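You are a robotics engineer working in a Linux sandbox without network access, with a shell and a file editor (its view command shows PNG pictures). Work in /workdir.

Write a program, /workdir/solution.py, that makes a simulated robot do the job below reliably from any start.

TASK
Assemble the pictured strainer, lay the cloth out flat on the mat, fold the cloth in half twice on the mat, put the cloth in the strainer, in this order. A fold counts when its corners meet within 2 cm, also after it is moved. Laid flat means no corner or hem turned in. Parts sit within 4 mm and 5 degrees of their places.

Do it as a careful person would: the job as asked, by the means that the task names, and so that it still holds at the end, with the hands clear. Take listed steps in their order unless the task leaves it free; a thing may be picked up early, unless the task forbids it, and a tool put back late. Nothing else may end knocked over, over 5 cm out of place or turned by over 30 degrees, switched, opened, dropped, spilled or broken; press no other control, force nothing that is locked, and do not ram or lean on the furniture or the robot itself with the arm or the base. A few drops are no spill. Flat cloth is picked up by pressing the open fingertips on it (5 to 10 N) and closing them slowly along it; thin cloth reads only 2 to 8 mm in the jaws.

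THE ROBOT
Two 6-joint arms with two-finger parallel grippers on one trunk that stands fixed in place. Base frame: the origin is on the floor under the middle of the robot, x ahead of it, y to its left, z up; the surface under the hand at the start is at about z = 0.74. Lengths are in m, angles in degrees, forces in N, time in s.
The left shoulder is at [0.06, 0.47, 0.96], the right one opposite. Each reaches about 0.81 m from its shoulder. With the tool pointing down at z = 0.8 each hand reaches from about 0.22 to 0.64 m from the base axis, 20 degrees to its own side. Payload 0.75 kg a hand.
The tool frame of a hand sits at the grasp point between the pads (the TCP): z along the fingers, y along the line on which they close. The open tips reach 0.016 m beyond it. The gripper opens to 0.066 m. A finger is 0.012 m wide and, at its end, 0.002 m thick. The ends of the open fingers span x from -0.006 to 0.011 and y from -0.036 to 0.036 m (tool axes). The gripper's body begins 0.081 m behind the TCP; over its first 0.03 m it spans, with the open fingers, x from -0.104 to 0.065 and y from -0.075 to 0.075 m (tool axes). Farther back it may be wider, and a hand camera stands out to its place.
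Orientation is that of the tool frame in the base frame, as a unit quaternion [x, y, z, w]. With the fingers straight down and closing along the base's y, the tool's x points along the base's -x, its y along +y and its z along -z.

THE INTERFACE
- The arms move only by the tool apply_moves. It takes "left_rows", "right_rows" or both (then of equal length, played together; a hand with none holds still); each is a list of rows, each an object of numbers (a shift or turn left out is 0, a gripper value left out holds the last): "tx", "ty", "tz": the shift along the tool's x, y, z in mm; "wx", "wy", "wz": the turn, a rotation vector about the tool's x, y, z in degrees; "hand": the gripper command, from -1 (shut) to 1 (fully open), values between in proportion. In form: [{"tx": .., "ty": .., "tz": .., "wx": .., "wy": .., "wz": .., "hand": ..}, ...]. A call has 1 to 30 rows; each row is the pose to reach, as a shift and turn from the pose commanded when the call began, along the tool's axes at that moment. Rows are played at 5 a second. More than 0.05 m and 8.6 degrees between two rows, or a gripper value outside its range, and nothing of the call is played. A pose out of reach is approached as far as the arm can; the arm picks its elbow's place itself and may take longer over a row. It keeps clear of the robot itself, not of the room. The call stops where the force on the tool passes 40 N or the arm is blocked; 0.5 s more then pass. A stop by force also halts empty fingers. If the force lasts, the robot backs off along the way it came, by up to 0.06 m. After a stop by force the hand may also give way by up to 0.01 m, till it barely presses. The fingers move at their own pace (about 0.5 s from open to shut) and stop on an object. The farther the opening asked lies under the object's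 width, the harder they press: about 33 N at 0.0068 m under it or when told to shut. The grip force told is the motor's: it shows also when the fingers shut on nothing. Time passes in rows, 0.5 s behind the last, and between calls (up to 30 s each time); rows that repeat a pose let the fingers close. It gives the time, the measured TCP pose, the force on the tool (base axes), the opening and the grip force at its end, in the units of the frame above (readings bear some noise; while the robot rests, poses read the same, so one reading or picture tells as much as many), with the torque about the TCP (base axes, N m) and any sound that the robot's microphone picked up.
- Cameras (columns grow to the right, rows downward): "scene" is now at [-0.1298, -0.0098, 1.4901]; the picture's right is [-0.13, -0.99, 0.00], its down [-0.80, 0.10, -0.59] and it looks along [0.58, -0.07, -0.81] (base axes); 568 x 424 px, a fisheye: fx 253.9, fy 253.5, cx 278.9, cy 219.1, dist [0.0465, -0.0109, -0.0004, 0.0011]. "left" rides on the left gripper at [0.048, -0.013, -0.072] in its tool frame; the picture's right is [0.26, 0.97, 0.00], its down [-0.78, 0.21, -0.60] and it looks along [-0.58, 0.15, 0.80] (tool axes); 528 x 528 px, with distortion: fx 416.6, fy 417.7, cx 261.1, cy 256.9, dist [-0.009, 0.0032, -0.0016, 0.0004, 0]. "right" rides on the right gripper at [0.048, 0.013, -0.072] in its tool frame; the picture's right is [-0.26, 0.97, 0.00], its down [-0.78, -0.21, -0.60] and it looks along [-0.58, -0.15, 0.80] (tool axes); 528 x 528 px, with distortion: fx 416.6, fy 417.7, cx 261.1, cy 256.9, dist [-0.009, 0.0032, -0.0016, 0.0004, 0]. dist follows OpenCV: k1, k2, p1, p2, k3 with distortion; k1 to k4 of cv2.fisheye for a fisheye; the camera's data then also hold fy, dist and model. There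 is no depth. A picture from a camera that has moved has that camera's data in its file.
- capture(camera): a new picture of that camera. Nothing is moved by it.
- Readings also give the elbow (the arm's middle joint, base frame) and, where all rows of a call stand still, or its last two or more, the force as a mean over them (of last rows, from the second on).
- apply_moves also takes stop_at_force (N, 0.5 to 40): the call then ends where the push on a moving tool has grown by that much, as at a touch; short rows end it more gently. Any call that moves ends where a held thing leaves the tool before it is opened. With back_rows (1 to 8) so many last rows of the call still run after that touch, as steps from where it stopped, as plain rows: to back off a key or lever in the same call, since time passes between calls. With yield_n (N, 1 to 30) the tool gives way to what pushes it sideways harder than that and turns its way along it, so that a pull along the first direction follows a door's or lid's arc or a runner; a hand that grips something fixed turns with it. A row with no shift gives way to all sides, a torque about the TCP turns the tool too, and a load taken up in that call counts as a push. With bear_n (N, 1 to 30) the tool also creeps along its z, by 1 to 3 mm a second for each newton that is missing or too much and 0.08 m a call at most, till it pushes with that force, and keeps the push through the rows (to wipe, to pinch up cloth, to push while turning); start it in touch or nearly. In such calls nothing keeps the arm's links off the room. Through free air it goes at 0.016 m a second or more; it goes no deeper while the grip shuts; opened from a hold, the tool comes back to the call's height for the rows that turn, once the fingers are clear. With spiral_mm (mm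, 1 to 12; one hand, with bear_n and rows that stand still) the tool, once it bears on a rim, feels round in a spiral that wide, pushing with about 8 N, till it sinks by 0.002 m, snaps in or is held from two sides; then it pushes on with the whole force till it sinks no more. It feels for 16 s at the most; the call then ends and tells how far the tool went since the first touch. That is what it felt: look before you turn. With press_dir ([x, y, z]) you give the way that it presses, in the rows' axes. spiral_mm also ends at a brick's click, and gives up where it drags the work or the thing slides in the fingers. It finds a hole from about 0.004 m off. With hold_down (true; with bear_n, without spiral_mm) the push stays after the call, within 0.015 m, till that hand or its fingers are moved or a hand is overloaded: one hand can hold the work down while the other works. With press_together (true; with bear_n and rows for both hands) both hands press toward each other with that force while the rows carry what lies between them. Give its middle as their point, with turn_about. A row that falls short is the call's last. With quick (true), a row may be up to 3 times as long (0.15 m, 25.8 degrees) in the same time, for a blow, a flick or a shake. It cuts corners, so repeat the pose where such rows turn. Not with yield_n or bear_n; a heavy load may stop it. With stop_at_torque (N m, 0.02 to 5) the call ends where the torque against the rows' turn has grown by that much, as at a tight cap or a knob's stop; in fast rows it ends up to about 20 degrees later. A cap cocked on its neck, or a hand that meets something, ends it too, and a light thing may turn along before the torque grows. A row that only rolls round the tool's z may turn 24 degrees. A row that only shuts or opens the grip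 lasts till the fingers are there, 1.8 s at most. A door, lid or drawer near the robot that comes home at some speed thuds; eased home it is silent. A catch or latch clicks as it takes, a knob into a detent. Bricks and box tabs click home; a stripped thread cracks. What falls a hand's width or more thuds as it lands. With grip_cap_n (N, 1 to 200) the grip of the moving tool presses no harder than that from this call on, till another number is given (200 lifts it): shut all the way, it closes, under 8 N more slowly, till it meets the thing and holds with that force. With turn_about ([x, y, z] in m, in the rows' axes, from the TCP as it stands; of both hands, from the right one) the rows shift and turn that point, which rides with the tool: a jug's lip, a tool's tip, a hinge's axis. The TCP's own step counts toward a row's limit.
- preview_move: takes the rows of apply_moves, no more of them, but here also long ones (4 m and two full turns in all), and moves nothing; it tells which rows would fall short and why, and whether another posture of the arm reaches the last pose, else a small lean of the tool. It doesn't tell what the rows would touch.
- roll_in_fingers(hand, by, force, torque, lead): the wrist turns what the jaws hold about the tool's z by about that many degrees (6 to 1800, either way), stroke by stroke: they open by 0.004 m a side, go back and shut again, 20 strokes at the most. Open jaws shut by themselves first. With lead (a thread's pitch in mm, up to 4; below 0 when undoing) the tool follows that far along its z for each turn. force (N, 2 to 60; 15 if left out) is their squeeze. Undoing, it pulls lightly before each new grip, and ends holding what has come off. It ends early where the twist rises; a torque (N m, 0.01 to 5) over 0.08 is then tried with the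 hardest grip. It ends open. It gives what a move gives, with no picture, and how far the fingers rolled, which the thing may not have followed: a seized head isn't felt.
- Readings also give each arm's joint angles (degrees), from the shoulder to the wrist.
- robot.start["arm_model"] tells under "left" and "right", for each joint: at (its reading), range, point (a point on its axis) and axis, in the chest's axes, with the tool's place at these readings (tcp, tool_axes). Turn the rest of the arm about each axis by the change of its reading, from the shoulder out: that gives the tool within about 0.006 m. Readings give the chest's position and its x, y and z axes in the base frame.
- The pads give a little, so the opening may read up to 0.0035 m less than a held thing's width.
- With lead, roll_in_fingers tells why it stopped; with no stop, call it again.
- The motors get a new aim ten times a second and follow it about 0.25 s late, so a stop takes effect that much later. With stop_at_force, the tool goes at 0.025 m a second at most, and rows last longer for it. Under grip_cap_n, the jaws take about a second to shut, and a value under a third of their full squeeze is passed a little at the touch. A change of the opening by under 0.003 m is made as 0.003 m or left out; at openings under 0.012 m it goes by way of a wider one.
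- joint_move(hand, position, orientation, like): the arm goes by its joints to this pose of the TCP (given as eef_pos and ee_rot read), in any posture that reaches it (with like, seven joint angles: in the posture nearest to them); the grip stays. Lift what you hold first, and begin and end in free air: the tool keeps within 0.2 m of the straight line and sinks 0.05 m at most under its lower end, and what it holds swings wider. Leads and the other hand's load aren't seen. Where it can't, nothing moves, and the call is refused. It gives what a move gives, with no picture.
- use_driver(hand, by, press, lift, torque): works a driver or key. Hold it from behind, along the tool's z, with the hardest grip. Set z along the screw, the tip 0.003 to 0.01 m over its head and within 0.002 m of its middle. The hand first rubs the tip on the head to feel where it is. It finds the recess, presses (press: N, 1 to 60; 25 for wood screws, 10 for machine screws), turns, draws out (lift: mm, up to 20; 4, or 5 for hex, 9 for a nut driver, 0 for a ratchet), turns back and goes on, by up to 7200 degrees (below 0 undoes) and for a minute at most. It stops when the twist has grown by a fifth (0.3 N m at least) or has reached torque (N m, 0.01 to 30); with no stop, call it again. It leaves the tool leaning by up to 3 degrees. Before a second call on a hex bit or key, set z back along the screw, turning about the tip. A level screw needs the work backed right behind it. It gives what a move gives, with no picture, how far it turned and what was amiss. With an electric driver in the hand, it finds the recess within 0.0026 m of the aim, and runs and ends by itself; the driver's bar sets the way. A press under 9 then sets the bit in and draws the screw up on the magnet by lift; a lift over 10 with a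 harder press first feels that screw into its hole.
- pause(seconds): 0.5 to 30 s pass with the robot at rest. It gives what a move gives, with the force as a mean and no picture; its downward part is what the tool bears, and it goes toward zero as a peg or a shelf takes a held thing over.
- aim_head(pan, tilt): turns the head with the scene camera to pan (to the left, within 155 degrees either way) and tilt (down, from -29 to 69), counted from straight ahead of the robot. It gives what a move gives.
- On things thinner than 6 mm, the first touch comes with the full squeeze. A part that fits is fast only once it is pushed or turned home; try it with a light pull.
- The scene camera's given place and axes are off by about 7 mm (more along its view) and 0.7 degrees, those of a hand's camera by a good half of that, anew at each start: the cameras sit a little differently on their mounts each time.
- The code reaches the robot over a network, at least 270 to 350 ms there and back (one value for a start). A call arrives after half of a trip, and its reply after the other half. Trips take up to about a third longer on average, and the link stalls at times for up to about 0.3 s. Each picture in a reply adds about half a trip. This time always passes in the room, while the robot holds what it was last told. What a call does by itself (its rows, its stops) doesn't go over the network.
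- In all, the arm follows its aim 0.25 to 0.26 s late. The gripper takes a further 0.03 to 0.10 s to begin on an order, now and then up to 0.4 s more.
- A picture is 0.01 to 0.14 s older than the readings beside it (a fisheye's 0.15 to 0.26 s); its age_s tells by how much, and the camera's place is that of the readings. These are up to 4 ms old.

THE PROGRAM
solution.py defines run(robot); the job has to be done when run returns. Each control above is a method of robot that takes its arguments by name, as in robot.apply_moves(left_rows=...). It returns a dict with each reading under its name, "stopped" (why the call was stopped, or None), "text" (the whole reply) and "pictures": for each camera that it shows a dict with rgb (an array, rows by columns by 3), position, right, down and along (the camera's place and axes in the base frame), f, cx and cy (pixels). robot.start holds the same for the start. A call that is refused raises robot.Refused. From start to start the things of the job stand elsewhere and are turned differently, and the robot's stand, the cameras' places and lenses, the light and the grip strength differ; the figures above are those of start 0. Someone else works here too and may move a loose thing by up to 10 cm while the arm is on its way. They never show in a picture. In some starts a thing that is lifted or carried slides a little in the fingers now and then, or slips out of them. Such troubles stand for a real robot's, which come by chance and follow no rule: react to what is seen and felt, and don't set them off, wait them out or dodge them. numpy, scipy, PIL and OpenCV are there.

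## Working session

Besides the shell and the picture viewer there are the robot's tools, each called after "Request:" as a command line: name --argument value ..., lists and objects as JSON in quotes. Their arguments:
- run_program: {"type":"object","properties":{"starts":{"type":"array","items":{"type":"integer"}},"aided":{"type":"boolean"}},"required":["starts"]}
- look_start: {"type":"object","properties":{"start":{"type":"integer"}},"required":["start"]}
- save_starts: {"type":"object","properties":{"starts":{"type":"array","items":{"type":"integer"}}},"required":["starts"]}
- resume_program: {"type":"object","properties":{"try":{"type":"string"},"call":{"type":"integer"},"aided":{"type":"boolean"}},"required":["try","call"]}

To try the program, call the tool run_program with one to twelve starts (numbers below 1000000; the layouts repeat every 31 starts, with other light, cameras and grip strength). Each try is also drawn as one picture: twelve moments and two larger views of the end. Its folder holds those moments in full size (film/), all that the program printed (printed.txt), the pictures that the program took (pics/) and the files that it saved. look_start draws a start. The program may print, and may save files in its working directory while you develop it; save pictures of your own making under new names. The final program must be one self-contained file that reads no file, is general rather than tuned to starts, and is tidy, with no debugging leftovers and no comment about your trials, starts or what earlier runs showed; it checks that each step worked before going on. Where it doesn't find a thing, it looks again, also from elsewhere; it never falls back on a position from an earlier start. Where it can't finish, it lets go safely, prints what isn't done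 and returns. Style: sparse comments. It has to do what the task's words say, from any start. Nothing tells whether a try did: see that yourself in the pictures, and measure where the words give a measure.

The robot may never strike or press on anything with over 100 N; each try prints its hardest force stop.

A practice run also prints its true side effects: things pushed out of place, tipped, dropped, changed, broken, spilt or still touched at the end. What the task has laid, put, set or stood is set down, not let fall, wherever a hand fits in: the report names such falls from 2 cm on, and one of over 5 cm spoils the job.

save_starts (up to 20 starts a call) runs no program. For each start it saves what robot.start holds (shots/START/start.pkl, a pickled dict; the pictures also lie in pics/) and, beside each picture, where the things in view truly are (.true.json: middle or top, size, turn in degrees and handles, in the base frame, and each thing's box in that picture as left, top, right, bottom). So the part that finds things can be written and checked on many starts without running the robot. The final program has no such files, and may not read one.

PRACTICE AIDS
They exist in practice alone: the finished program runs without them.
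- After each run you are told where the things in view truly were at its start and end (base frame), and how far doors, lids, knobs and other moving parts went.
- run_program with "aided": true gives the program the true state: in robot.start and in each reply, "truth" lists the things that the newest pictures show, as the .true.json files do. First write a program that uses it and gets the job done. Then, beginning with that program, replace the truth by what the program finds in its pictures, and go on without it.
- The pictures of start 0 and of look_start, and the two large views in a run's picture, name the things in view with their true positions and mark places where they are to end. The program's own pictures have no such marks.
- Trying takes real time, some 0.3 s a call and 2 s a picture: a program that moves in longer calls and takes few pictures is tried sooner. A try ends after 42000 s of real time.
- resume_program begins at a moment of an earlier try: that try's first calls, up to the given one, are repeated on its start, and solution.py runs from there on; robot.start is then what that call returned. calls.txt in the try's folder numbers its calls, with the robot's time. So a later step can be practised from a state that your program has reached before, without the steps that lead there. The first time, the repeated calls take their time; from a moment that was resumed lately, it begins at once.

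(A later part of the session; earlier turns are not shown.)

```bash
cd /workdir && cat src/60_cloth_vision.py src/70_cloth.py
```

```text
# ---------------------------------------------------------------- seeing the cloth

SIDE = 0.27
TABLE_EDGE = 0.236
STRIPE = 0.035
Corner = collections.namedtuple('Corner', 'place inward angle doubt index')


def stripes(view):
    return ramp(view.red, 0.2, 0.5) * ramp(view.blue, -0.36, -0.26) * ~view.dark


def linen(view):
    """How much each pixel looks like the cloth. Paper is told from it by being a little bluer."""
    pale = ramp(view.blue, -0.34, -0.25) * ramp(view.red, -0.07, -0.01) * ramp(view.blue, 0.03, -0.02) * ~view.dark
    plain = (pale > 0.9) & (view.red < 0.1)
    striped = plain & (blur(stripes(view), 3) > 0.02)
    if striped.sum() < 30:
        return pale
    paper = plain & (blur((view.blue - np.median(view.blue[striped]) - 0.036) * plain, 2.5) > 0)
    paper = cv2.morphologyEx(np.uint8(paper), cv2.MORPH_OPEN, disc(2))
    count, labels, stats, _ = cv2.connectedComponentsWithStats(paper)
    sheets = np.isin(labels, np.flatnonzero(stats[:, cv2.CC_STAT_AREA] > 500)) & (paper > 0)
    return pale * (1 - cv2.dilate(np.uint8(sheets), disc(3)))


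def bright(view):
    """Which pixels are about as bright as the cloth: that tells it from the grey floor."""
    light, near = view.light + view.red, blur(stripes(view) * linen(view), 3) > 0.1
    return light > np.percentile(light[near], 60) - 0.5 if near.any() else ~view.dark


def cloth_places(view):
    """Where the scene camera shows bright, faintly striped patches on the table, the likeliest first."""
    plan = Plan([0.51, 0, TABLE + 0.015], 0.28, 0.67, 0.003)
    pale, red, light, seen = plan.map(view, linen(view), view.red, view.light)
    patch = cv2.morphologyEx(np.uint8((pale > 0.5) & (light > np.median(light[seen]) + 0.1)), cv2.MORPH_OPEN, disc(3))
    count, labels, _, middles = cv2.connectedComponentsWithStats(patch)
    lines = ramp(red - cv2.morphologyEx(red, cv2.MORPH_OPEN, disc(3)), 0.03, 0.1) * cv2.erode(patch, disc(2))
    weights = np.bincount(labels.ravel(), lines.ravel(), count)
    return [plan.place(middles[i, ::-1]) for i in np.argsort(-weights)[:2] if weights[i] > 3]


def line_through(points):
    """A point on the line that fits the points, and its direction."""
    line = cv2.fitLine(np.float32(points[:, :2] * 1000), cv2.DIST_HUBER, 2, 0.01, 0.001).ravel().astype(float)
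    return at(line[2:] / 1000, points[0, 2]), at(line[:2], 0)


def crossing(a, b):
    return a[0] + a[1] * np.linalg.lstsq(np.c_[a[1], -b[1]], b[0] - a[0], rcond=None)[0][0]


class Sight:
    """The cloth's footprint as the views show it."""

    def __init__(self, views, centre, half=0.3, step=0.001):
        self.views = views
        for view in views:
            hands = cv2.morphologyEx(np.uint8(view.dark), cv2.MORPH_OPEN, disc(6))
            view.hidden = view.hidden | (cv2.dilate(hands, disc(8)) > 0)
        self.plan = plan = Plan(centre + UP * 0.001, half, half, step)
        likeness = hull(plan, views, linen) * np.maximum(hull(plan, views, bright), plan.points[..., 0] > TABLE_EDGE + 0.008)
        mask = (blur(likeness, 1) > 0.5).astype(np.uint8)
        mask = cv2.morphologyEx(cv2.morphologyEx(mask, cv2.MORPH_OPEN, disc(0.002 / step)), cv2.MORPH_CLOSE, disc(0.003 / step))
        self.maps = [plan.map(view, stripes(view), view.light) for view in views]
        self.red, seen = np.max([(red * seen, seen) for red, _, seen in self.maps], 0)
        count, labels = cv2.connectedComponents(mask)
        weights = np.bincount(labels.ravel(), self.red.ravel() * mask.ravel(), count)
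        mask = np.uint8((labels == np.argmax(weights)) & (mask > 0))
        contours = cv2.findContours(mask, cv2.RETR_EXTERNAL, cv2.CHAIN_APPROX_NONE)[0]
        self.mask = cv2.drawContours(mask, contours, -1, 1, -1) > 0
        self.outline = plan.place(contours[0][:, 0, ::-1]) if contours else np.zeros((0, 3))
        self.points = plan.points[self.mask]
        self.area = self.mask.sum() * (step / SIDE) ** 2
        self.found = self.area > 0.06 and weights.max() * step ** 2 > 5e-5
        self.middle = (self.points.min(0) + self.points.max(0)) / 2 if self.found else centre
        self.seen = cv2.erode(np.uint8(seen), disc(3), borderValue=0)
        self.whole = self.found and plan.read(self.seen, self.outline).mean() > 0.995
        dbg_sight(self)  # DBG

    def inward(self, p, radius=0.03):
        near = self.points[norm(self.points[:, :2] - p[:2]) < radius]
        return unit(at(near.mean(0) - p, 0))

    def gap(self, p):
        return norm(self.outline[:, :2] - p[:2]).min()

    def walk(self, start, steps):
        return self.outline[(start + np.asarray(steps)) % len(self.outline)]

    def shading(self, p):
        """How unevenly the cloth round p is lit: little where it lies flat."""
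        near = (norm(self.plan.points[..., :2] - p[:2]) < 0.022) & (cv2.erode(np.uint8(self.mask), disc(1)) > 0)
        samples = [light[near & seen & (red < 0.05)] for red, light, seen in self.maps]
        return np.mean([sample.std() for sample in samples if len(sample) > 40] or [0.1])

    def unlike_corner(self, place, inward):
        """How poorly the stripes near place match those of the cloth's corners, which have one beside either hem."""
        along = np.arange(0.006, 0.034, 0.002)[:, None]
        misfits = []
        for u, v in itertools.permutations([spin(45) @ inward, spin(-45) @ inward]):
            stripe = max(self.plan.read(self.red, place + u * along + v * (gap + slope * (along - 0.006))).mean()
                         - abs(gap - STRIPE) / 0.04 - 0.7 * abs(slope)
                         for gap in STRIPE + np.linspace(-0.01, 0.01, 11) for slope in np.linspace(-0.3, 0.3, 7))
            margin = self.plan.read(self.red, place + u * along + v * np.arange(0.003, 0.022, 0.002)[:, None, None]).mean()
            misfits.append(1.8 * (1 - max(stripe, 0)) + 15 * min(margin, 0.1))
        return min(misfits)

    def corners(self):
        """The convex corners of the outline, those most like a corner of flat cloth first."""
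        out, reach = self.outline, 22
        back, ahead = unit(np.roll(out, reach, 0) - out), unit(np.roll(out, -reach, 0) - out)
        sharpness = np.where(self.plan.read(self.mask, out + unit(back + ahead) * 0.006) > 0.5, (back * ahead).sum(1), -1)
        found = []
        for i in np.flatnonzero((sharpness >= maximum_filter1d(sharpness, 2 * reach, mode='wrap')) & (sharpness > -0.7)):
            legs = [self.walk(i, way * np.arange(6, 34)) for way in (1, -1)]
            lines = [line_through(leg) for leg in legs]
            ways = [way * np.sign(way @ (leg[-1] - leg[0])) for (_, way), leg in zip(lines, legs)]
            angle, place = np.degrees(np.arccos(np.clip(ways[0] @ ways[1], -1, 1))), crossing(*lines)
            blunt, inward = min(self.gap(place), 0.015), unit(ways[0] + ways[1])
            place = place if blunt < 0.005 else out[i]
            doubt = (max(angle - 90, 0) / 29 + blunt / 0.03 + min(self.shading(out[i]), 0.1) / 0.042 + self.unlike_corner(place, inward)
                     + 3 * (self.plan.read(self.seen, place[None])[0] < 0.5))
            found.append(Corner(place, inward, angle, doubt, i))
        return sorted(found, key=lambda corner: corner.doubt)

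    def legs(self, corner):
        """The points up to which the outline runs straight from the corner, both ways."""
        for way in (1, -1):
            walk = self.walk(corner.index, way * np.arange(130))
            bows = [np.abs(np.cross(walk[:n] - corner.place, unit(walk[n] - corner.place))[:, 2]).max() for n in range(20, 130)]
            yield walk[19 + np.argmax(np.r_[bows, 1] > 0.005)]

    def off_hem(self, a, b):
        """How far the outline between two corners is from being a straight edge as long as the cloth's side."""
        count = wrap(b.index - a.index, len(self.outline))
        edge = self.walk(a.index, np.arange(abs(count) + 1, dtype=int) * int(np.sign(count)))
        bow = np.abs(np.cross(edge - a.place, unit(b.place - a.place))[:, 2]).max()
        return abs(norm(b.place - a.place) - SIDE) + bow

    def pairs(self):
        """Pairs of corners that may be neighbouring corners of the cloth, with their doubts, the likeliest first."""
        found = [(a.doubt + b.doubt + min(self.off_hem(a, b) / 0.02, 2), a, b) for a, b in itertools.combinations(self.corners, 2)
                 if 0.14 < norm(a.place - b.place) < SIDE + 0.025]
        return sorted(found, key=lambda pair: pair[0])

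    def quad(self):
        """The crossings of four straight lines along the outline: near left, near right, far right and far left."""
        box = np.array([at(p, self.plan.z) for p in cv2.boxPoints(cv2.minAreaRect(np.float32(self.outline[:, :2])))])
        for band in (0.03, 0.012, 0.008):
            lines = []
            for a, b in zip(box, np.roll(box, -1, 0)):
                along, across = ((self.outline - a) @ np.c_[unit(b - a), np.cross(unit(b - a), UP)]).T
                near = self.outline[(np.abs(across) < band) & (np.abs(along - norm(b - a) / 2) < 0.42 * norm(b - a))]
                lines.append(line_through(np.r_[near, [a, b]]))
            box = np.array([crossing(lines[i - 1], lines[i]) for i in range(4)])
        slant = wrap(heading(box[0] + box[1] - box[2] - box[3]), 90)
        return np.array(sorted(box, key=lambda p: (heading(p - box.mean(0)) - slant - 90) % 360))

    def rectangle(self):
        """The quad's corners as the outline has them, its side lengths, and how far the outline strays from it."""
        quad = self.quad()
        ends = list(zip(quad, np.roll(quad, -1, 0)))
        marks = np.concatenate([np.linspace(a, b, 60) for a, b in ends])
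        distances = norm(marks[:, None, :2] - self.outline[None, :, :2])
        stray = max(distances.min(0).max(), distances.min(1).max())
        places = [corner.place for corner in self.corners]
        corners = np.array([min(places + [p], key=lambda q: norm(q - p) or 0.012) for p in quad])
        return corners, np.array([norm(b - a) for a, b in ends]), stray


# ---------------------------------------------------------------- handling the cloth

PRESS = 6.0
EMPTY = 0.0007
FIRM = 0.0014
LEANS = np.array([np.zeros(3)] + [toward(way) * size for size in range(4, 62, 4) for way in range(0, 360, 30)])
# The open fingertips close along a heading and meet at the spot, while the hand slides that way by so much.
# Slack is how far the heading may be changed; another try is made so much farther along it.
Pinch = collections.namedtuple('Pinch', 'spot closing opening slide slack creep press', defaults=(0, 0, 0, PRESS))
# Letting go: the hands' lean, how far they open, how far they then sweep on, and how far they rise while opening.
Release = collections.namedtuple('Release', 'lean opening sweep lift')
PLAIN, LOW, SWEEP = Release(0, 0.03, 0, 0), Release(0, 0.04, 0, -0.007), Release(30, 0.016, 0.028, 0.005)


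def upright(T):
    """A tool's lean, as a rotation vector in degrees, and its orientation without it."""
    lean = unit(np.cross(T[:3, 2], UP)) * np.degrees(np.arccos(min(1, -T[2, 2])))
    return lean, turn(-np.radians(lean)) @ T[:3, :3]


def pairings(options):
    """Choices of one (cost, poses...) for each arm in which the arms keep apart: their costs and first poses, cheapest first."""
    for choice in sorted(itertools.product(*options.values()), key=lambda c: sum(option[0] for option in c)):
        poses = {arm: option[1] for arm, option in zip(options, choice)}
        if len(choice) == 1 or (all(hand_gap(A, B) > 0.011 for A, B in zip(choice[0][1:], choice[1][1:]))
                                and arm_gap({arm: arm.reach(T, margin=-3) for arm, T in poses.items()}) > 0.008):
            yield sum(option[0] for option in choice), poses


def together(options):
    return next(pairings(options), (np.inf, None))


def part(routes, first, end=None):
    return {arm: route[first:end] for arm, route in routes.items()}


def stage(routes, index):
    return {arm: route[index] for arm, route in routes.items()}


def standing(point, R, opening):
    """The pose in which the lowest edge of the fingertips is as high as the point below their middle."""
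    return pose(point + UP * (0.006 * abs(R[2, 0]) + opening / 2 * abs(R[2, 1])) - R[:, 2] * TIP, R)


class Handling:
    """Looking at, pinching, carrying and releasing cloth with one hand or both."""

    def __init__(self, rig, mat, sieve):
        self.rig, self.mat = rig, mat
        self.middle = mat[:3, 3]
        self.note_strainer(sieve)

    def note_strainer(self, sieve):
        dish = sieve @ inverse(SIEVE_SEAT)
        self.sieve = sieve
        self.obstacles = [(DISH, dish), (SIEVE, sieve)] + [(RAIL, dish @ seat) for seat in RAIL_SEATS]

    def ground(self, p):
        if square_distance(self.sieve, p) < 0.101:
            return self.sieve[2, 3] + MESH_HEIGHT
        return MAT_TOP if square_distance(self.mat, p) < MAT_HALF else TABLE

    def crowding(self, T):
        """A cost for a hand close to the strainer, the table or what stands behind the mat; infinite if too close."""
        body = apply(T, HAND.points)
        low = body[body[:, 2] < 0.85]
        room = body[body[:, 0] > 0.22, 2].min(initial=1) - MAT_TOP + 0.005
        if len(low):
            room = min([room] + [shape.distance(S, low) for shape, S in self.obstacles])
        behind = body[body[:, 1] < self.middle[1] + 0.3] - self.middle
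        beyond = (behind[:, 0] - MAT_HALF - 0.15 * behind[:, 2]).max(initial=0)
        return np.inf if room < 0.003 else 100 * (max(0, 0.012 - room) + beyond)

    # ------------------------------------------------------------ looking

    def viewpoints(self, arm, centre, radius, shares=(1, 0.6, 0.2)):
        """Costs and poses from which the hand camera sees a circle on the table, steeply and whole."""
        marks = centre + np.array([toward(way) * radius * size for way in range(0, 360, 30) for size in (0.6, 1)])
        found = []
        for share, lean, row in itertools.product(shares, range(-18, 31, 6), (-0.2, -0.1, 0)):
            T = arm.viewpoint(centre, tool_down(arm.bearing(centre) * share + 70 * min(share, 0), lean), 0.12 + 1.7 * radius, row)
            if T[2, 3] > SAFE_HEIGHT + 0.05 and arm.reach(T, margin=4) is not None:
                own = apply(inverse(T @ arm.mount), marks)
                seen = View.sample(~arm.fingers, own[:, :2] / own[:, 2:] * arm.lens[0] + arm.lens[1])
                found.append((lean / 20 + 10 * (1 - seen.mean()) + self.crowding(T), T))
        return sorted(found, key=lambda option: option[0])[:20]

    def look(self, centre, radius=0.19):
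        """Two pictures of the cloth's place: one from each free hand, or both from the hand that gets there."""
        centre = at(centre, self.ground(centre))
        options = {arm: self.viewpoints(arm, centre, radius) for arm in self.rig.arms if arm not in self.rig.holding}
        options = {arm: found for arm, found in options.items() if found}
        if len(options) == 2 and abs(centre[1]) < 0.2 and together(options)[1]:
            self.rig.go(together(options)[1])
            return Sight([self.rig.look(arm) for arm in options], centre)
        views = []
        for arm in sorted(options, key=lambda arm: options[arm][0][0] - arm.side * centre[1] * 10)[:1]:
            for found in (options[arm], [] if self.rig.holding else self.viewpoints(arm, centre, radius, (-arm.side, arm.side * 0.01 - 0.8))):
                for _, T in found[:1]:
                    self.rig.go({arm: T})
                    views.append(self.rig.look(arm))
        if not views:
            raise Failed('no hand camera gets to see the cloth')
        return Sight(views, centre)

    def find(self, guess=None, radius=0.19):
        """A sight of the whole cloth."""
        def places():
            if guess is not None:
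                yield guess
            self.rig.park()
            yield from cloth_places(self.rig.look())
            yield from (self.middle + [dx, dy, 0] for dx, dy in ((0.08, 0.33), (0, 0), (-0.05, -0.325), (0, 0.55)))

        for place in places():
            with contextlib.suppress(Failed):
                sight = self.look(place, radius)
                if sight.found and not sight.whole:
                    sight = self.look(sight.middle, 0.22)
                if sight.found:
                    return sight
        raise Failed('the cloth was not found')

    # ------------------------------------------------------------ planning

    def grips(self, arm, pinch, flip):
        """Costs and tool poses for the pinch, with the hand camera on one side of the closing line."""
        found = []
        for swerve, lean in itertools.product(np.arange(-pinch.slack, pinch.slack + 1, 15), range(-44, 45, 4)):
            closing = pinch.closing + swerve
            end = standing(at(pinch.spot, self.ground(pinch.spot)), tool_down(closing + flip, lean), pinch.opening)
            T = shifted(end, -toward(pinch.closing) * pinch.slide)
            if all(arm.reach(S, margin=2) is not None for S in (T, backed(T, 0.05), end)):
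                cost = abs(swerve) / 15 + abs(lean) / 20 + abs(wrap(closing + flip - arm.bearing(pinch.spot))) / 120 + self.crowding(T)
                found += [(cost, T, end)] * bool(cost < np.inf and self.crowding(end) < np.inf)
        return found

    def holds(self, arm, point, before, swing, lean):
        """Costs and poses with the fingertips at point that follow the pose before, turned by swing and leaned as wanted."""
        leaned, R = upright(before)
        roll = arm.reach(before, margin=-3)[5]
        twists = (0, 9, -9) if abs(roll) > 2.6 else (0,)
        costs = norm(LEANS - lean) / 10 + (norm(LEANS - leaned) / 12) ** 2
        for i, twist in itertools.product(np.argsort(costs), twists):
            S = turn(np.radians(LEANS[i])) @ spin(swing + twist) @ R
            T = pose(point - S[:, 2] * TIP, S)
            joints = arm.reach(T, margin=2)
            if joints is not None and abs(joints[5] - roll) < 2.8 and self.crowding(T) < 2:
                yield costs[i] + abs(twist) / 10, T, nudged(before, difference(T, before) / 2)

    def plan(self, poses, routes, turns=None, lean=0):
        """Cost and routes of poses that take the fingertips through the points, turning them about the vertical by so many degrees."""
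        begin = {arm: arm.reach(T, margin=-3) for arm, T in poses.items()}
        if any(q is None for q in begin.values()):
            return np.inf, None
        total, legs = 0, []
        for i in range(len(next(iter(routes.values())))):
            for count in (1, 20, 90):
                cost, leg = together({arm: list(itertools.islice(self.holds(
                    arm, np.array(routes[arm][i], float), T, np.diff(turns[arm], prepend=0)[i] if turns else 0, lean), count))
                    for arm, T in poses.items()})
                if leg:
                    break
            else:
                dbg('no leg', i, [routes[arm][i] for arm in routes]) if os.environ.get('LEGS') else None  # DBG
                return np.inf, None
            total, poses, legs = total + cost, leg, legs + [leg]
        planned = {arm: [leg[arm] for leg in legs] for arm in poses}
        try:
            self.rig.lines(planned, 0.03, begin)
        except Failed:
            return np.inf, None
        return total / len(legs), planned

    def choose(self, pinches, routes=None, turns=None):
        """The cost and the poses of the best way to make the pinches and then follow the routes."""
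        options = {(arm, flip): self.grips(arm, pinch, flip) for arm, pinch in pinches.items() for flip in (90, -90)}
        best = np.inf, None
        for flips in itertools.product((90, -90), repeat=len(pinches)):
            for cost, poses in itertools.islice(pairings({arm: options[arm, flip] for arm, flip in zip(pinches, flips)}), 0, 12, 4):
                if cost < best[0] and self.way_up(poses):
                    cost += self.plan(poses, routes, turns)[0] if routes else 0
                    best = min(best, (cost, poses), key=lambda b: b[0])
                    if cost < np.inf:
                        break
        return best

    # ------------------------------------------------------------ touching

    def way_up(self, poses, sweep=np.zeros(3)):
        """Routes that take the hands from these poses, after a level sweep, up to a safe height."""
        routes = {}
        for arm, T in poses.items():
            p, back = tips(T) + sweep, at(-T[:3, 2], 0)
            routes[arm] = [p, p + back * 0.02 + UP * 0.035, at(p + back * 0.06, max(SAFE_HEIGHT, p[2] + 0.06))][0 if sweep.any() else 1:]
        return self.plan(poses, routes)[1]

    def come_down(self, poses, ends, openings):
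        """Bring the hands from above, the way they would leave the poses, to the ends; a hand that has no part makes room."""
        rig, above = self.rig, self.way_up(poses)
        if not above:
            raise Failed('the hands do not get down to the cloth')
        if len(poses) + len(rig.holding) == 1:
            rig.park(rig.other(*poses))
        rig.go(stage(above, -1), openings)
        return rig.follow({arm: [above[arm][0], T] for arm, T in ends.items()}, 0.025)

    def pinch(self, pinches, poses, least=FIRM, tries=3, most=FULL_OPEN):
        """Come down on the cloth and pinch it; a hand that gets too little tries again, wider. True if every hand holds some.

        A hand that reads more than most has caught several layers: it tries again, narrower.
        """
        rig, arms = self.rig, list(poses)
        self.come_down(poses, {arm: backed(T, 0.016) for arm, T in poses.items()}, {arm: pinches[arm].opening for arm in arms})
        rig.holding += arms
        for left in reversed(range(tries)):
            if rig.stopped or not self.gather(pinches, poses):
                return False
            if max(arm.width for arm in arms) > most:
                wider, most = -0.012, FULL_OPEN
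            else:
                wider, arms = 0.012, [arm for arm in arms if arm.width < least]
            if not arms or not left:
                break
            pinches = {arm: pinches[arm]._replace(spot=pinches[arm].spot + toward(pinches[arm].closing) * pinches[arm].creep,
                                                  opening=min(pinches[arm].opening + wider, FULL_OPEN)) for arm in arms}
            poses = {arm: shifted(poses[arm], toward(pinches[arm].closing) * pinches[arm].creep) for arm in arms}
            rig.follow({arm: [shifted(arm.tool(arm.goal), UP * 0.004)] for arm in arms}, widths=dict.fromkeys(arms, 0.02))
            rig.follow({arm: [backed(T, 0.016)] for arm, T in poses.items()}, 0.008, widths={arm: pinches[arm].opening for arm in arms})
        return self.has_cloth()

    def smooth(self, strokes, height):
        """Stroke outward over a corner with each shut hand, at that height, press it down and draw it on by the stroke's slide."""
        poses = self.choose(strokes)[1]
        if not poses:
            raise Failed('the hands do not reach the cloth\'s corners')
        begin = {arm: shifted(T, UP * height - toward(strokes[arm].closing) * 0.03) for arm, T in poses.items()}
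        done = (self.come_down(begin, begin, 0.0) and self.rig.follow({arm: [shifted(T, UP * height)] for arm, T in poses.items()}, 0.008)
                and self.gather(strokes, poses))
        self.withdraw(list(poses))
        return done

    def drag(self, routes, opening):
        """Press the fingertips on the cloth at the first poses and draw it through the others, making up for the arms' lag."""
        rig, arms, begin = self.rig, list(routes), stage(routes, 0)
        done = self.come_down(begin, {arm: shifted(T, UP * 0.016) for arm, T in begin.items()}, opening)
        rig.settle(arms, 0.002, 1, 2)
        lead = dict.fromkeys(arms, np.zeros(3))
        for i in [*range(len(routes[arms[0]])), -1]:
            poses = stage(routes, i)
            done = done and rig.follow({arm: [shifted(T, lead[arm])] for arm, T in poses.items()}, 0.008, forces=dict.fromkeys(arms, -4.5 * UP))
            lead = {arm: np.clip(lead[arm] + 0.5 * at(tips(T) - tips(arm.tool()), 0), -0.015, 0.015) for arm, T in poses.items()}
            dbg('drawn', i, [(mm(tips(arm.tool()) - tips(T)).tolist(), last_force(arm)) for arm, T in poses.items()]); dbg_layers('D', self)  # DBG
        rig.follow({arm: [shifted(arm.tool(), UP * z) for z in (0.002, 0.02)] for arm in arms}, 0.01)
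        self.withdraw(arms)
        return done

    def draw(self, spots, middles, swings):
        """Draw the cloth with a shut hand on each spot, so that its middle passes through the points, turned by the swings."""
        pinches = {arm: Pinch(spot, heading(spot - middles[0]), 0, slack=90) for arm, spot in spots.items()}
        points = {arm: [at(p + spin(s) @ (spot - middles[0]), MAT_TOP + 0.008) for p, s in zip(middles[1:], swings[1:])] for arm, spot in spots.items()}
        turns = dict.fromkeys(spots, swings[1:])
        poses = self.choose(pinches, points, turns)[1]
        if not poses:
            raise Failed('the hands do not reach across the cloth')
        routes = self.plan(poses, points, turns)[1]
        dbg('draw', [[int(norm(upright(T)[0])) for T in [poses[arm]] + route] for arm, route in routes.items()])  # DBG
        return self.drag({arm: [standing(at(tips(T), MAT_TOP + 0.002), T[:3, :3], 0.004) for T in [poses[arm]] + route] for arm, route in routes.items()}, 0.0)

    def gather(self, pinches, poses):
        """Press the open fingertips down and close them slowly."""
        rig, arms = self.rig, list(poses)
        rig.settle(arms, 0.002, 1, 2)
        if not rig.follow({arm: [shifted(T, -UP * 0.001)] for arm, T in poses.items()}, 0.006):
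            return False
        rig.play({arm: [arm.goal] * 2 for arm in arms}, None, {arm: np.outer([0.5, 1], -pinches[arm].press * UP) for arm in arms})
        dbg('pressed', [(arm.name, mm(difference(arm.tool(), T)), last_force(arm), np.round(T[:3, 0], 1), int(norm(upright(T)[0]))) for arm, T in poses.items()])  # DBG
        shares = np.linspace(0, 1, 6)[1:]
        slides = {arm: toward(pinches[arm].closing) * pinches[arm].slide for arm in arms}
        routes = {arm: [shifted(T, slides[arm] * s) for s in shares] for arm, T in poses.items()}
        done = rig.play(rig.lines(routes, 0.05), {arm: pinches[arm].opening * (1 - shares) for arm in arms},
                        {arm: 50 * slides[arm] - pinches[arm].press * UP for arm in arms})
        dbg('pinched', [(arm.name, arm.width, mm(difference(arm.tool(), routes[arm][-1]))[:3]) for arm in arms], [round(pinches[arm].opening * 1000) for arm in arms])  # DBG
        return done

    def has_cloth(self):
        return not self.rig.stopped and all(arm.width > EMPTY for arm in self.rig.holding)

    def held_at(self):
        return {arm: tips(arm.tool(arm.goal)) for arm in self.rig.holding}

    def carry(self, routes, turns=None, step=0.025, lean=0):
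        """Take the fingertips through the routes. True if the cloth is still held at the end."""
        planned = self.plan({arm: arm.tool(arm.goal) for arm in routes}, routes, turns, lean)[1]
        if not planned:
            raise Failed('the hands do not reach the cloth\'s place')
        self.rig.follow(planned, step)
        return self.has_cloth()

    def release(self, style=PLAIN, way=np.zeros(3)):
        """Open while the hands move along way, which unrolls the pinched hem, and rise."""
        rig = self.rig
        poses, rig.holding = {arm: arm.tool(arm.goal) for arm in rig.holding}, []
        way = way * (style.sweep > 0)
        ends = self.plan(poses, {arm: [tips(T) + way * style.opening / 2 + UP * style.lift] for arm, T in poses.items()})[1]
        paths = rig.lines({arm: [nudged(T, difference(ends[arm][0] if ends else T, T) * s) for s in (1 / 3, 2 / 3, 1)] for arm, T in poses.items()}, 0.05)
        rig.play(paths, {arm: np.linspace(0, style.opening, len(path) + 1)[1:] for arm, path in paths.items()})
        self.withdraw(list(poses), way * style.sweep)

    def withdraw(self, arms, sweep=np.zeros(3)):
        poses = {arm: arm.tool(arm.goal) for arm in arms}
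        straight = {arm: [shifted(T, UP * 0.1)] for arm, T in poses.items()}
        self.rig.follow(self.way_up(poses, sweep) or self.way_up(poses) or straight, 0.018)

    def put_down(self):
        """Lower whatever the hands still hold, and let go."""
        points = self.held_at()
        with contextlib.suppress(Failed):
            if max(p[2] for p in points.values()) > MAT_TOP + 0.03:
                low = {arm: np.clip(at(p, 0), self.middle + [-0.12, -0.12, 0.02], self.middle + [0.1, 0.35, 0.02]) for arm, p in points.items()}
                self.carry({arm: [at(low[arm], p[2]), low[arm]] for arm, p in points.items()})
        self.release()

    def attempt(self, step, *arguments):
        """Run a step; what it leaves in the hands is put down. True if it came to its end."""
        done = False
        dbg_time(); dbg('STEP', step.__name__)  # DBG
        with contextlib.suppress(Failed, self.rig.robot.Refused):
            step = dbg_trouble(step)  # DBG
            done = step(*arguments)
        if self.rig.holding:
            self.put_down()
        dbg('DONE', step.__name__, done, dbg_widths(self))  # DBG
        return done
```

```bash
cd /workdir && cat src/75_spread.py src/90_main.py
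```

```text
# ---------------------------------------------------------------- laying the cloth flat

AWAY = toward(0)
# Where the fingertips meet, along the hem and inward from a corner, and their opening.
HEM_GRIPS = [(0.014, 0.011, 0.032), (0.014, 0.016, 0.04)]


def landing(end, way, length, drag=0.04):
    """A way for the fingertips that lays hanging cloth down so that it trails behind them."""
    s = np.linspace(0, 1, 8)[:, None]
    path = end - way * (length + drag) * (1 - s) + UP * (length - 0.004) * (1 - 0.25 * s - 0.75 * s ** 2.5)
    return [path[0] + UP * 0.03, *path]


def corner_pinch(corner, along, grip, straight=False):
    """A pinch across that hem of the corner which runs most nearly along the given way; also the hem's direction."""
    inset, depth, opening = grip
    side = np.sign(np.cross(along, corner.inward)[2]) or 1
    hem = along if straight else spin(-45 * side) @ corner.inward
    inward = spin(90 * side) @ hem
    return Pinch(corner.place + hem * inset + inward * depth, heading(inward), opening, slack=45, creep=0.006), hem


def is_square(sight, area, side, stray):
    """Whether the footprint is a square of at least that area and side, from which the outline strays no farther."""
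    if sight.area < area:
        return False
    _, sides, strays = sight.rectangle()
    dbg('square?', sight.area, np.round(sides * 1000), strays)  # DBG
    return sides.min() > side and strays < stray


class Spreading(Handling):
    def __init__(self, rig, mat, sieve):
        super().__init__(rig, mat, sieve)
        # The flat cloth's place: on the mat, and as far as it allows in both arms' reach.
        self.place = self.middle + [-0.012, np.clip(-0.4 * self.middle[1], -0.02, 0.01), 0]

    def over_edge(self, end, length, low):
        """A landing that draws the hanging cloth up over the table's near edge, which unrolls its hem."""
        marks = (0.02, length + 0.04), (-0.08, length + 0.025), (-0.08, low), (0.01, low)
        return [at([self.middle[0] - MAT_HALF + x, end[1]], TABLE + z) for x, z in marks] + [end]

    def lay(self, routes, way, style):
        """Follow the routes down to the mat and let go there."""
        if not self.carry(routes, step=0.018, lean=np.cross(-way, UP) * style.lean):
            return False
        self.release(style, way)
        return True

    def line(self, middle, width):
        return {arm: middle + [0, arm.side * width / 2, 0] for arm in self.rig.arms}

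    def through(self, points):
        return self.carry({arm: [p] for arm, p in points.items()})

    def stretch(self, width):
        """Part the hands over the mat till the cloth just holds them back; returns how far apart they are then, or None if it is lost."""
        rig, high, lags = self.rig, at([0.45, self.place[1] + 0.015], 1.01), []
        for wanted in np.arange(min(width, 0.39) - 0.012, 0.4, 0.012):
            if not self.through(self.line(high, wanted)):
                return None
            width = tips(rig.left.tool())[1] - tips(rig.right.tool())[1]
            lags.append(wanted - width)
            if len(lags) > 2 and lags[-1] > min(np.min(lags[1:]), 0.003) + 0.0045:
                break
        dbg('stretched', width, dbg_widths(self)); dbg_cloth('taut', self)  # DBG
        return width - 0.002

    def laying_path(self, width, gathered, away):
        length = min(SIDE - gathered, SIDE ** 2 / (width + 0.025))
        end = self.place + [0, max(0, self.middle[1] - 0.145 + width / 2 - self.place[1]), 0.008]
        if away:
            return self.over_edge(end + AWAY * (SIDE / 2 - gathered), SIDE - gathered, SIDE - gathered - 0.035)
        return landing(end - AWAY * (SIDE / 2 - gathered + 0.013), -AWAY, length)

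    def lay_out(self, width, gathered, away, style):
        """Lay the cloth that hangs between the hands down, away from the robot or toward it."""
        if width is None:
            return False
        first, *path = [self.line(p, width) for p in self.laying_path(width, gathered, away)]
        if not self.through(first):
            return False
        self.rig.rest(0.8)
        dbg_cloth('curtain', self); dbg(dbg_widths(self))  # DBG
        return self.lay({arm: [points[arm] for points in path] for arm in self.rig.arms}, AWAY if away else -AWAY, style)

    # ------------------------------------------------------------ from a heap

    def take_corner(self, corners, top_layer):
        """Pinch the first corner in reach, with the left hand if it gets there. Returns the arm that holds it."""
        depth, opening, most = (0.018, 0.026, 0.0032) if top_layer else (0.015, 0.042, FULL_OPEN)
        for arm, corner in itertools.product(self.rig.arms, corners):
            pinches = {arm: Pinch(corner.place + corner.inward * depth, heading(corner.inward) + 90, opening, slack=45)}
            cost, poses = self.choose(pinches)
            if cost < 8:
                dbg('CORNER', arm.name, corner.place, corner.doubt, 'off', dbg_off(self, corner.place), cost, top_layer)  # DBG
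                return arm if self.pinch(pinches, poses, tries=2, most=most) else None
        raise Failed('no corner of the cloth is in reach')

    def hang(self, arm, point, roll):
        """Lift the held cloth clear of the table and bring it to point, with the wrist at that angle."""
        T = arm.tool(arm.goal)
        here, inward = tips(T), unit(at(point - tips(T), 0))
        swing = arm.bearing(point) + roll - arm.bearing(here) - wrap(heading(-upright(T)[1][:, 0]) - arm.bearing(here))
        self.rig.park(self.rig.other(arm))
        route = [here + inward * 0.03 + UP * 0.11, at(here + inward * 0.11, 1.09), point]
        return self.carry({arm: route}, {arm: np.array([0, 0.6, 1]) * swing})

    @staticmethod
    def second_pinches(sight, held):
        """Costs and pinches for the right hand: on a corner next to the held one, or on a hem by the farthest."""
        farthest = norm(sight.outline - held).max()
        for corner in sight.corners:
            distance = norm(corner.place - held)
            if distance > max(farthest - 0.015, SIDE):
                for hem in sight.legs(corner):
                    length = min(norm(hem - corner.place), 0.11)
                    spot = corner.place + unit(hem - corner.place) * max(length - 0.02, 0.02)
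                    inward = sight.inward(spot, 0.015)
                    yield (corner.doubt + abs(corner.angle - 90) / 30 + 3 - 30 * length,
                           Pinch(spot + inward * 0.011, heading(inward), 0.032, slack=30, creep=0.006))
            elif distance > 0.19:
                yield 2 * corner.doubt - 1, corner_pinch(corner, unit(held - corner.place), HEM_GRIPS[0])[0]

    def trail(self):
        """The left hand draws the hanging cloth down along the mat. Returns the right hand's pinch on it."""
        rig, start = self.rig, np.array([0.42, min(self.middle[1], -0.01), 1.13])
        end = at(start + [0, 0.36, 0], MAT_TOP + 0.02)
        for roll, limit in ((-30, 4), (60, 5), (15, np.inf)):
            if not self.hang(rig.left, start, roll):
                return None
            rig.rest(1)
            if not self.carry({rig.left: [start + [0, 0.02, -0.04], end]}, step=0.02):
                return None
            sight = self.look(end - [0.02, 0.26, 0], 0.17)
            dbg_cloth('kite', self)  # DBG
            for cost, pinch in sorted(self.second_pinches(sight, end), key=lambda option: option[0]) if sight.found else []:
                dbg('tip', cost, pinch.spot[:2], 'off', dbg_off(self, pinch.spot), norm(pinch.spot - end))  # DBG
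                if cost > limit:
                    break
                poses = self.choose({rig.right: pinch})[1]
                if poses:
                    return {rig.right: pinch}, poses
        return None

    def open_out(self, corners, top_layer):
        """Hang the cloth from a corner, take it with the other hand as well, and lay it out."""
        rig, arm = self.rig, self.take_corner(corners, top_layer)
        if arm is rig.right:
            return (self.hang(arm, np.array([0.36, self.middle[1] - 0.06, 1.1]), 0)
                    and self.carry({arm: [at([0.34, 0.13], MAT_TOP + 0.02)]}, step=0.02))
        second = arm and self.trail()
        if not second or not self.pinch(*second, tries=2):
            return False
        points = self.held_at()
        width = norm(points[rig.left] - points[rig.right]) - 0.01
        return self.through({arm: p + UP * 0.05 for arm, p in points.items()}) and self.lay_out(self.stretch(width), 0.02, False, SWEEP)

    # ------------------------------------------------------------ by two corners

    def pair_job(self, sight, a, b, grip):
        """The cost of lifting the cloth by the corners a (left hand) and b and laying it on the mat, and a function that does so."""
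        rig, along, straight = self.rig, unit(b.place - a.place), sight.off_hem(a, b) < 0.04
        (left, left_hem), (right, right_hem) = corner_pinch(a, along, grip, straight), corner_pinch(b, -along, grip, straight)
        pinches, middle, apart = {rig.left: left, rig.right: right}, (left.spot + right.spot) / 2, left.spot - right.spot
        swing, gathered = wrap(90 - heading(apart)), grip[1] + grip[2] / 2
        width = np.clip(norm(b.place - a.place), 0.262, 0.272) - 2 * grip[0] + 0.003
        inward = unit(sight.points.mean(0) - middle)
        near = (spin(swing) @ inward)[0] > 0
        path = self.laying_path(width, gathered, True)
        lifts = [middle + inward * 0.01 + UP * 0.04, at(middle + inward * 0.04, 0.87), at(middle * 0.6 + path[0] * 0.4, 0.96),
                 at(middle * 0.3 + path[0] * 0.7, 1.02)]
        shares = np.array([0, 0, 0.5] + [1] * (len(path) + 1))
        slack = max(min(norm(apart), width) - 0.017, 0.15)
        widths = [norm(apart) - 0.004] + [slack] * 3 + [width] * len(path)
        routes = {arm: [p + spin(swing * s) @ unit(apart) * arm.side * w / 2 for p, s, w in zip(lifts + path, shares, widths)] for arm in rig.arms}
        turns = {arm: (swing + wrap(heading(-apart) - heading(hem))) * shares for arm, hem in zip(rig.arms, (left_hem, -right_hem))}
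        cost, poses = self.choose(pinches, routes, turns)

        def job():
            return (self.pinch(pinches, poses) and self.carry(part(routes, 0, 1)) and self.carry(part(routes, 1, 4), part(turns, 1, 4))
                    and self.lay_out(width if straight else self.stretch(slack + 0.01), gathered, True, PLAIN if near else LOW))

        dbg('hem', cost, [dbg_off(self, c.place) for c in (a, b)], [dbg_ids(self, c.place)[0] for c in (a, b)], straight, 'near' if near else 'far')  # DBG
        return cost + abs(swing) / 60 + 3 * near, job

    def lay_by_corners(self, sight, pairs, grip):
        best = np.inf, None
        for doubt, a, b in pairs:
            for left, right in ((a, b), (b, a)):
                if doubt + 1 < best[0] and left.place[1] > right.place[1] - 0.08:
                    cost, job = self.pair_job(sight, left, right, grip)
                    best = min(best, (doubt + cost / 3, job), key=lambda option: option[0])
        if best[1] is None:
            raise Failed('no two corners of the cloth are in reach')
        return best[1]()

    # ------------------------------------------------------------ truing

    def square_up(self, sight, diagonal):
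        """Press the corners of a diagonal down, and stretch it if it is the shorter one."""
        quad = sight.quad()
        lengths = norm(quad[:2] - quad[2:])
        near, far = sight.rectangle()[0][[diagonal, diagonal + 2]]
        short = (lengths[1 - diagonal] - lengths[diagonal]) / 2
        pull, outward = short + 0.007 if short > 0.003 else 0, unit(near - far)
        dbg('diagonal', diagonal, short, pull)  # DBG
        strokes = [Pinch(near + outward * (pull - 0.016), heading(outward), 0, pull, slack=90, press=4),
                   Pinch(far + outward * 0.016, heading(-outward), 0, slack=90, press=5)]
        return self.smooth(dict(zip(self.rig.arms, strokes[::-1] if diagonal else strokes)), 0.008)

    def draw_on_mat(self, sight):
        """Draw the flat cloth to its place by the two corners that lead."""
        quad = sight.quad()
        middle = quad.mean(0)
        leading = sorted(sorted(quad, key=lambda p: (middle - p) @ (self.place - middle))[:2], key=lambda p: -p[1])
        spots = {arm: p + unit(middle - p) * 0.05 for arm, p in zip(self.rig.arms, leading)}
        swing = -wrap(heading(quad[3] + quad[2] - quad[1] - quad[0]), 90)
        return self.draw(spots, np.linspace(middle, self.place, 4), np.linspace(0, swing, 4))

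    def on_mat(self, sight):
        dbg('on mat', square_distance(self.mat, sight.quad()).max() - MAT_HALF)  # DBG
        return square_distance(self.mat, sight.quad()).max() < MAT_HALF + 0.006

    def true_up(self, sight):
        """Bring a cloth that lies nearly flat onto the mat, press its corners down and make it square. Returns the new sight."""
        pressed = False
        for _ in range(5):
            quad = sight.quad()
            lengths = norm(quad[:2] - quad[2:])
            if not self.on_mat(sight) and self.attempt(self.draw_on_mat, sight):
                pass
            elif pressed and np.ptp(lengths) < 0.006:
                break
            else:
                for diagonal in np.argsort(-lengths)[int(pressed):]:
                    self.attempt(self.square_up, sight, diagonal)
                pressed = True
            sight = self.find(sight.middle)
            dbg_cloth('SQUARED', self)  # DBG
            if not is_square(sight, 0.97, 0.245, 0.022):
                break
        return sight

    def spread(self, sight, loose=None):
        """Lay the cloth flat on the mat, and return the sight of it. A folded cloth is first taken by the corner nearest to loose."""
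        pair_tries = fruitless = truings = 0
        for _ in range(24):
            dbg_cloth('STATE', self); dbg('area', sight.area)  # DBG
            if is_square(sight, 0.99, 0.25, 0.019):
                sight, ease, truings = self.true_up(sight), min(truings, 3) / 3, truings + 1
                if is_square(sight, 1.02 - 0.025 * ease, 0.262 - 0.006 * ease, 0.012 + 0.002 * ease) and self.on_mat(sight):
                    return sight
            pairs = [pair for pair in sight.pairs() if pair[0] < (9 if sight.area > 0.7 else 7)][:3]
            if loose is None and pairs and sight.area > 0.33 and abs(sight.middle[1]) < 0.25 and pair_tries < (6 if sight.area > 0.7 else 2):
                done = self.attempt(self.lay_by_corners, sight, pairs, HEM_GRIPS[pair_tries // 2 % 2])
                pair_tries += 1 if done else 2
            else:
                skip = fruitless % max(1, min(3, len(sight.corners)))
                corners = sight.corners[skip:] + sight.corners[:skip] if loose is None else sorted(sight.corners, key=lambda c: norm(c.place - loose))
                done = self.attempt(self.open_out, corners, loose is not None)
                pair_tries, fruitless, loose = 0, fruitless + 1, None
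            sight = self.find(self.place if done else sight.middle)
            fruitless *= sight.area < 0.62
        raise Failed('the cloth could not be laid flat')


# ---------------------------------------------------------------- the job

STEPS = ['assemble the strainer', 'lay the cloth flat', 'fold the cloth twice', 'put the cloth in the strainer']


def do_laundry(work, done):
    """A cloth that does not come out neatly is laid flat again; each time the limits are eased a little."""
    work.last_seen = work.find()
    for ease in (0, 0.001, 0.003, 0.006, 0.02):
        del done[1:]
        sight = work.spread(work.last_seen, work.loose)
        dbg_cloth('FLAT', work)  # DBG
        done.append(STEPS[1])
        work.attempt(work.find_strainer)
        sight = work.fold_twice(sight, ease)
        if sight and is_folded(sight, 2, ease):
            done.append(STEPS[2])
            work.attempt(work.find_strainer)
            if work.stow(sight, ease) and work.lies_in_sieve(ease):
                return done.append(STEPS[3])
        dbg('AGAIN', ease)  # DBG
    raise Failed('the cloth did not come out neatly')


def run(robot):
    rig, done = Rig(robot), []
    try:
        mat = calibrate(rig)
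        sieve = assemble(rig, mat)
        done.append(STEPS[0])
        dbg_keep(rig, mat, sieve)  # DBG
        do_laundry(Laundry(rig, mat, sieve), done)
    except (Failed, robot.Refused) as trouble:
        dbg('FAILED', traceback.format_exc())  # DBG
        print(f'Stopped because {trouble}. Not done: {", ".join(STEPS[len(done):])}.')
    with contextlib.suppress(Failed, robot.Refused):
        rig.park()
```

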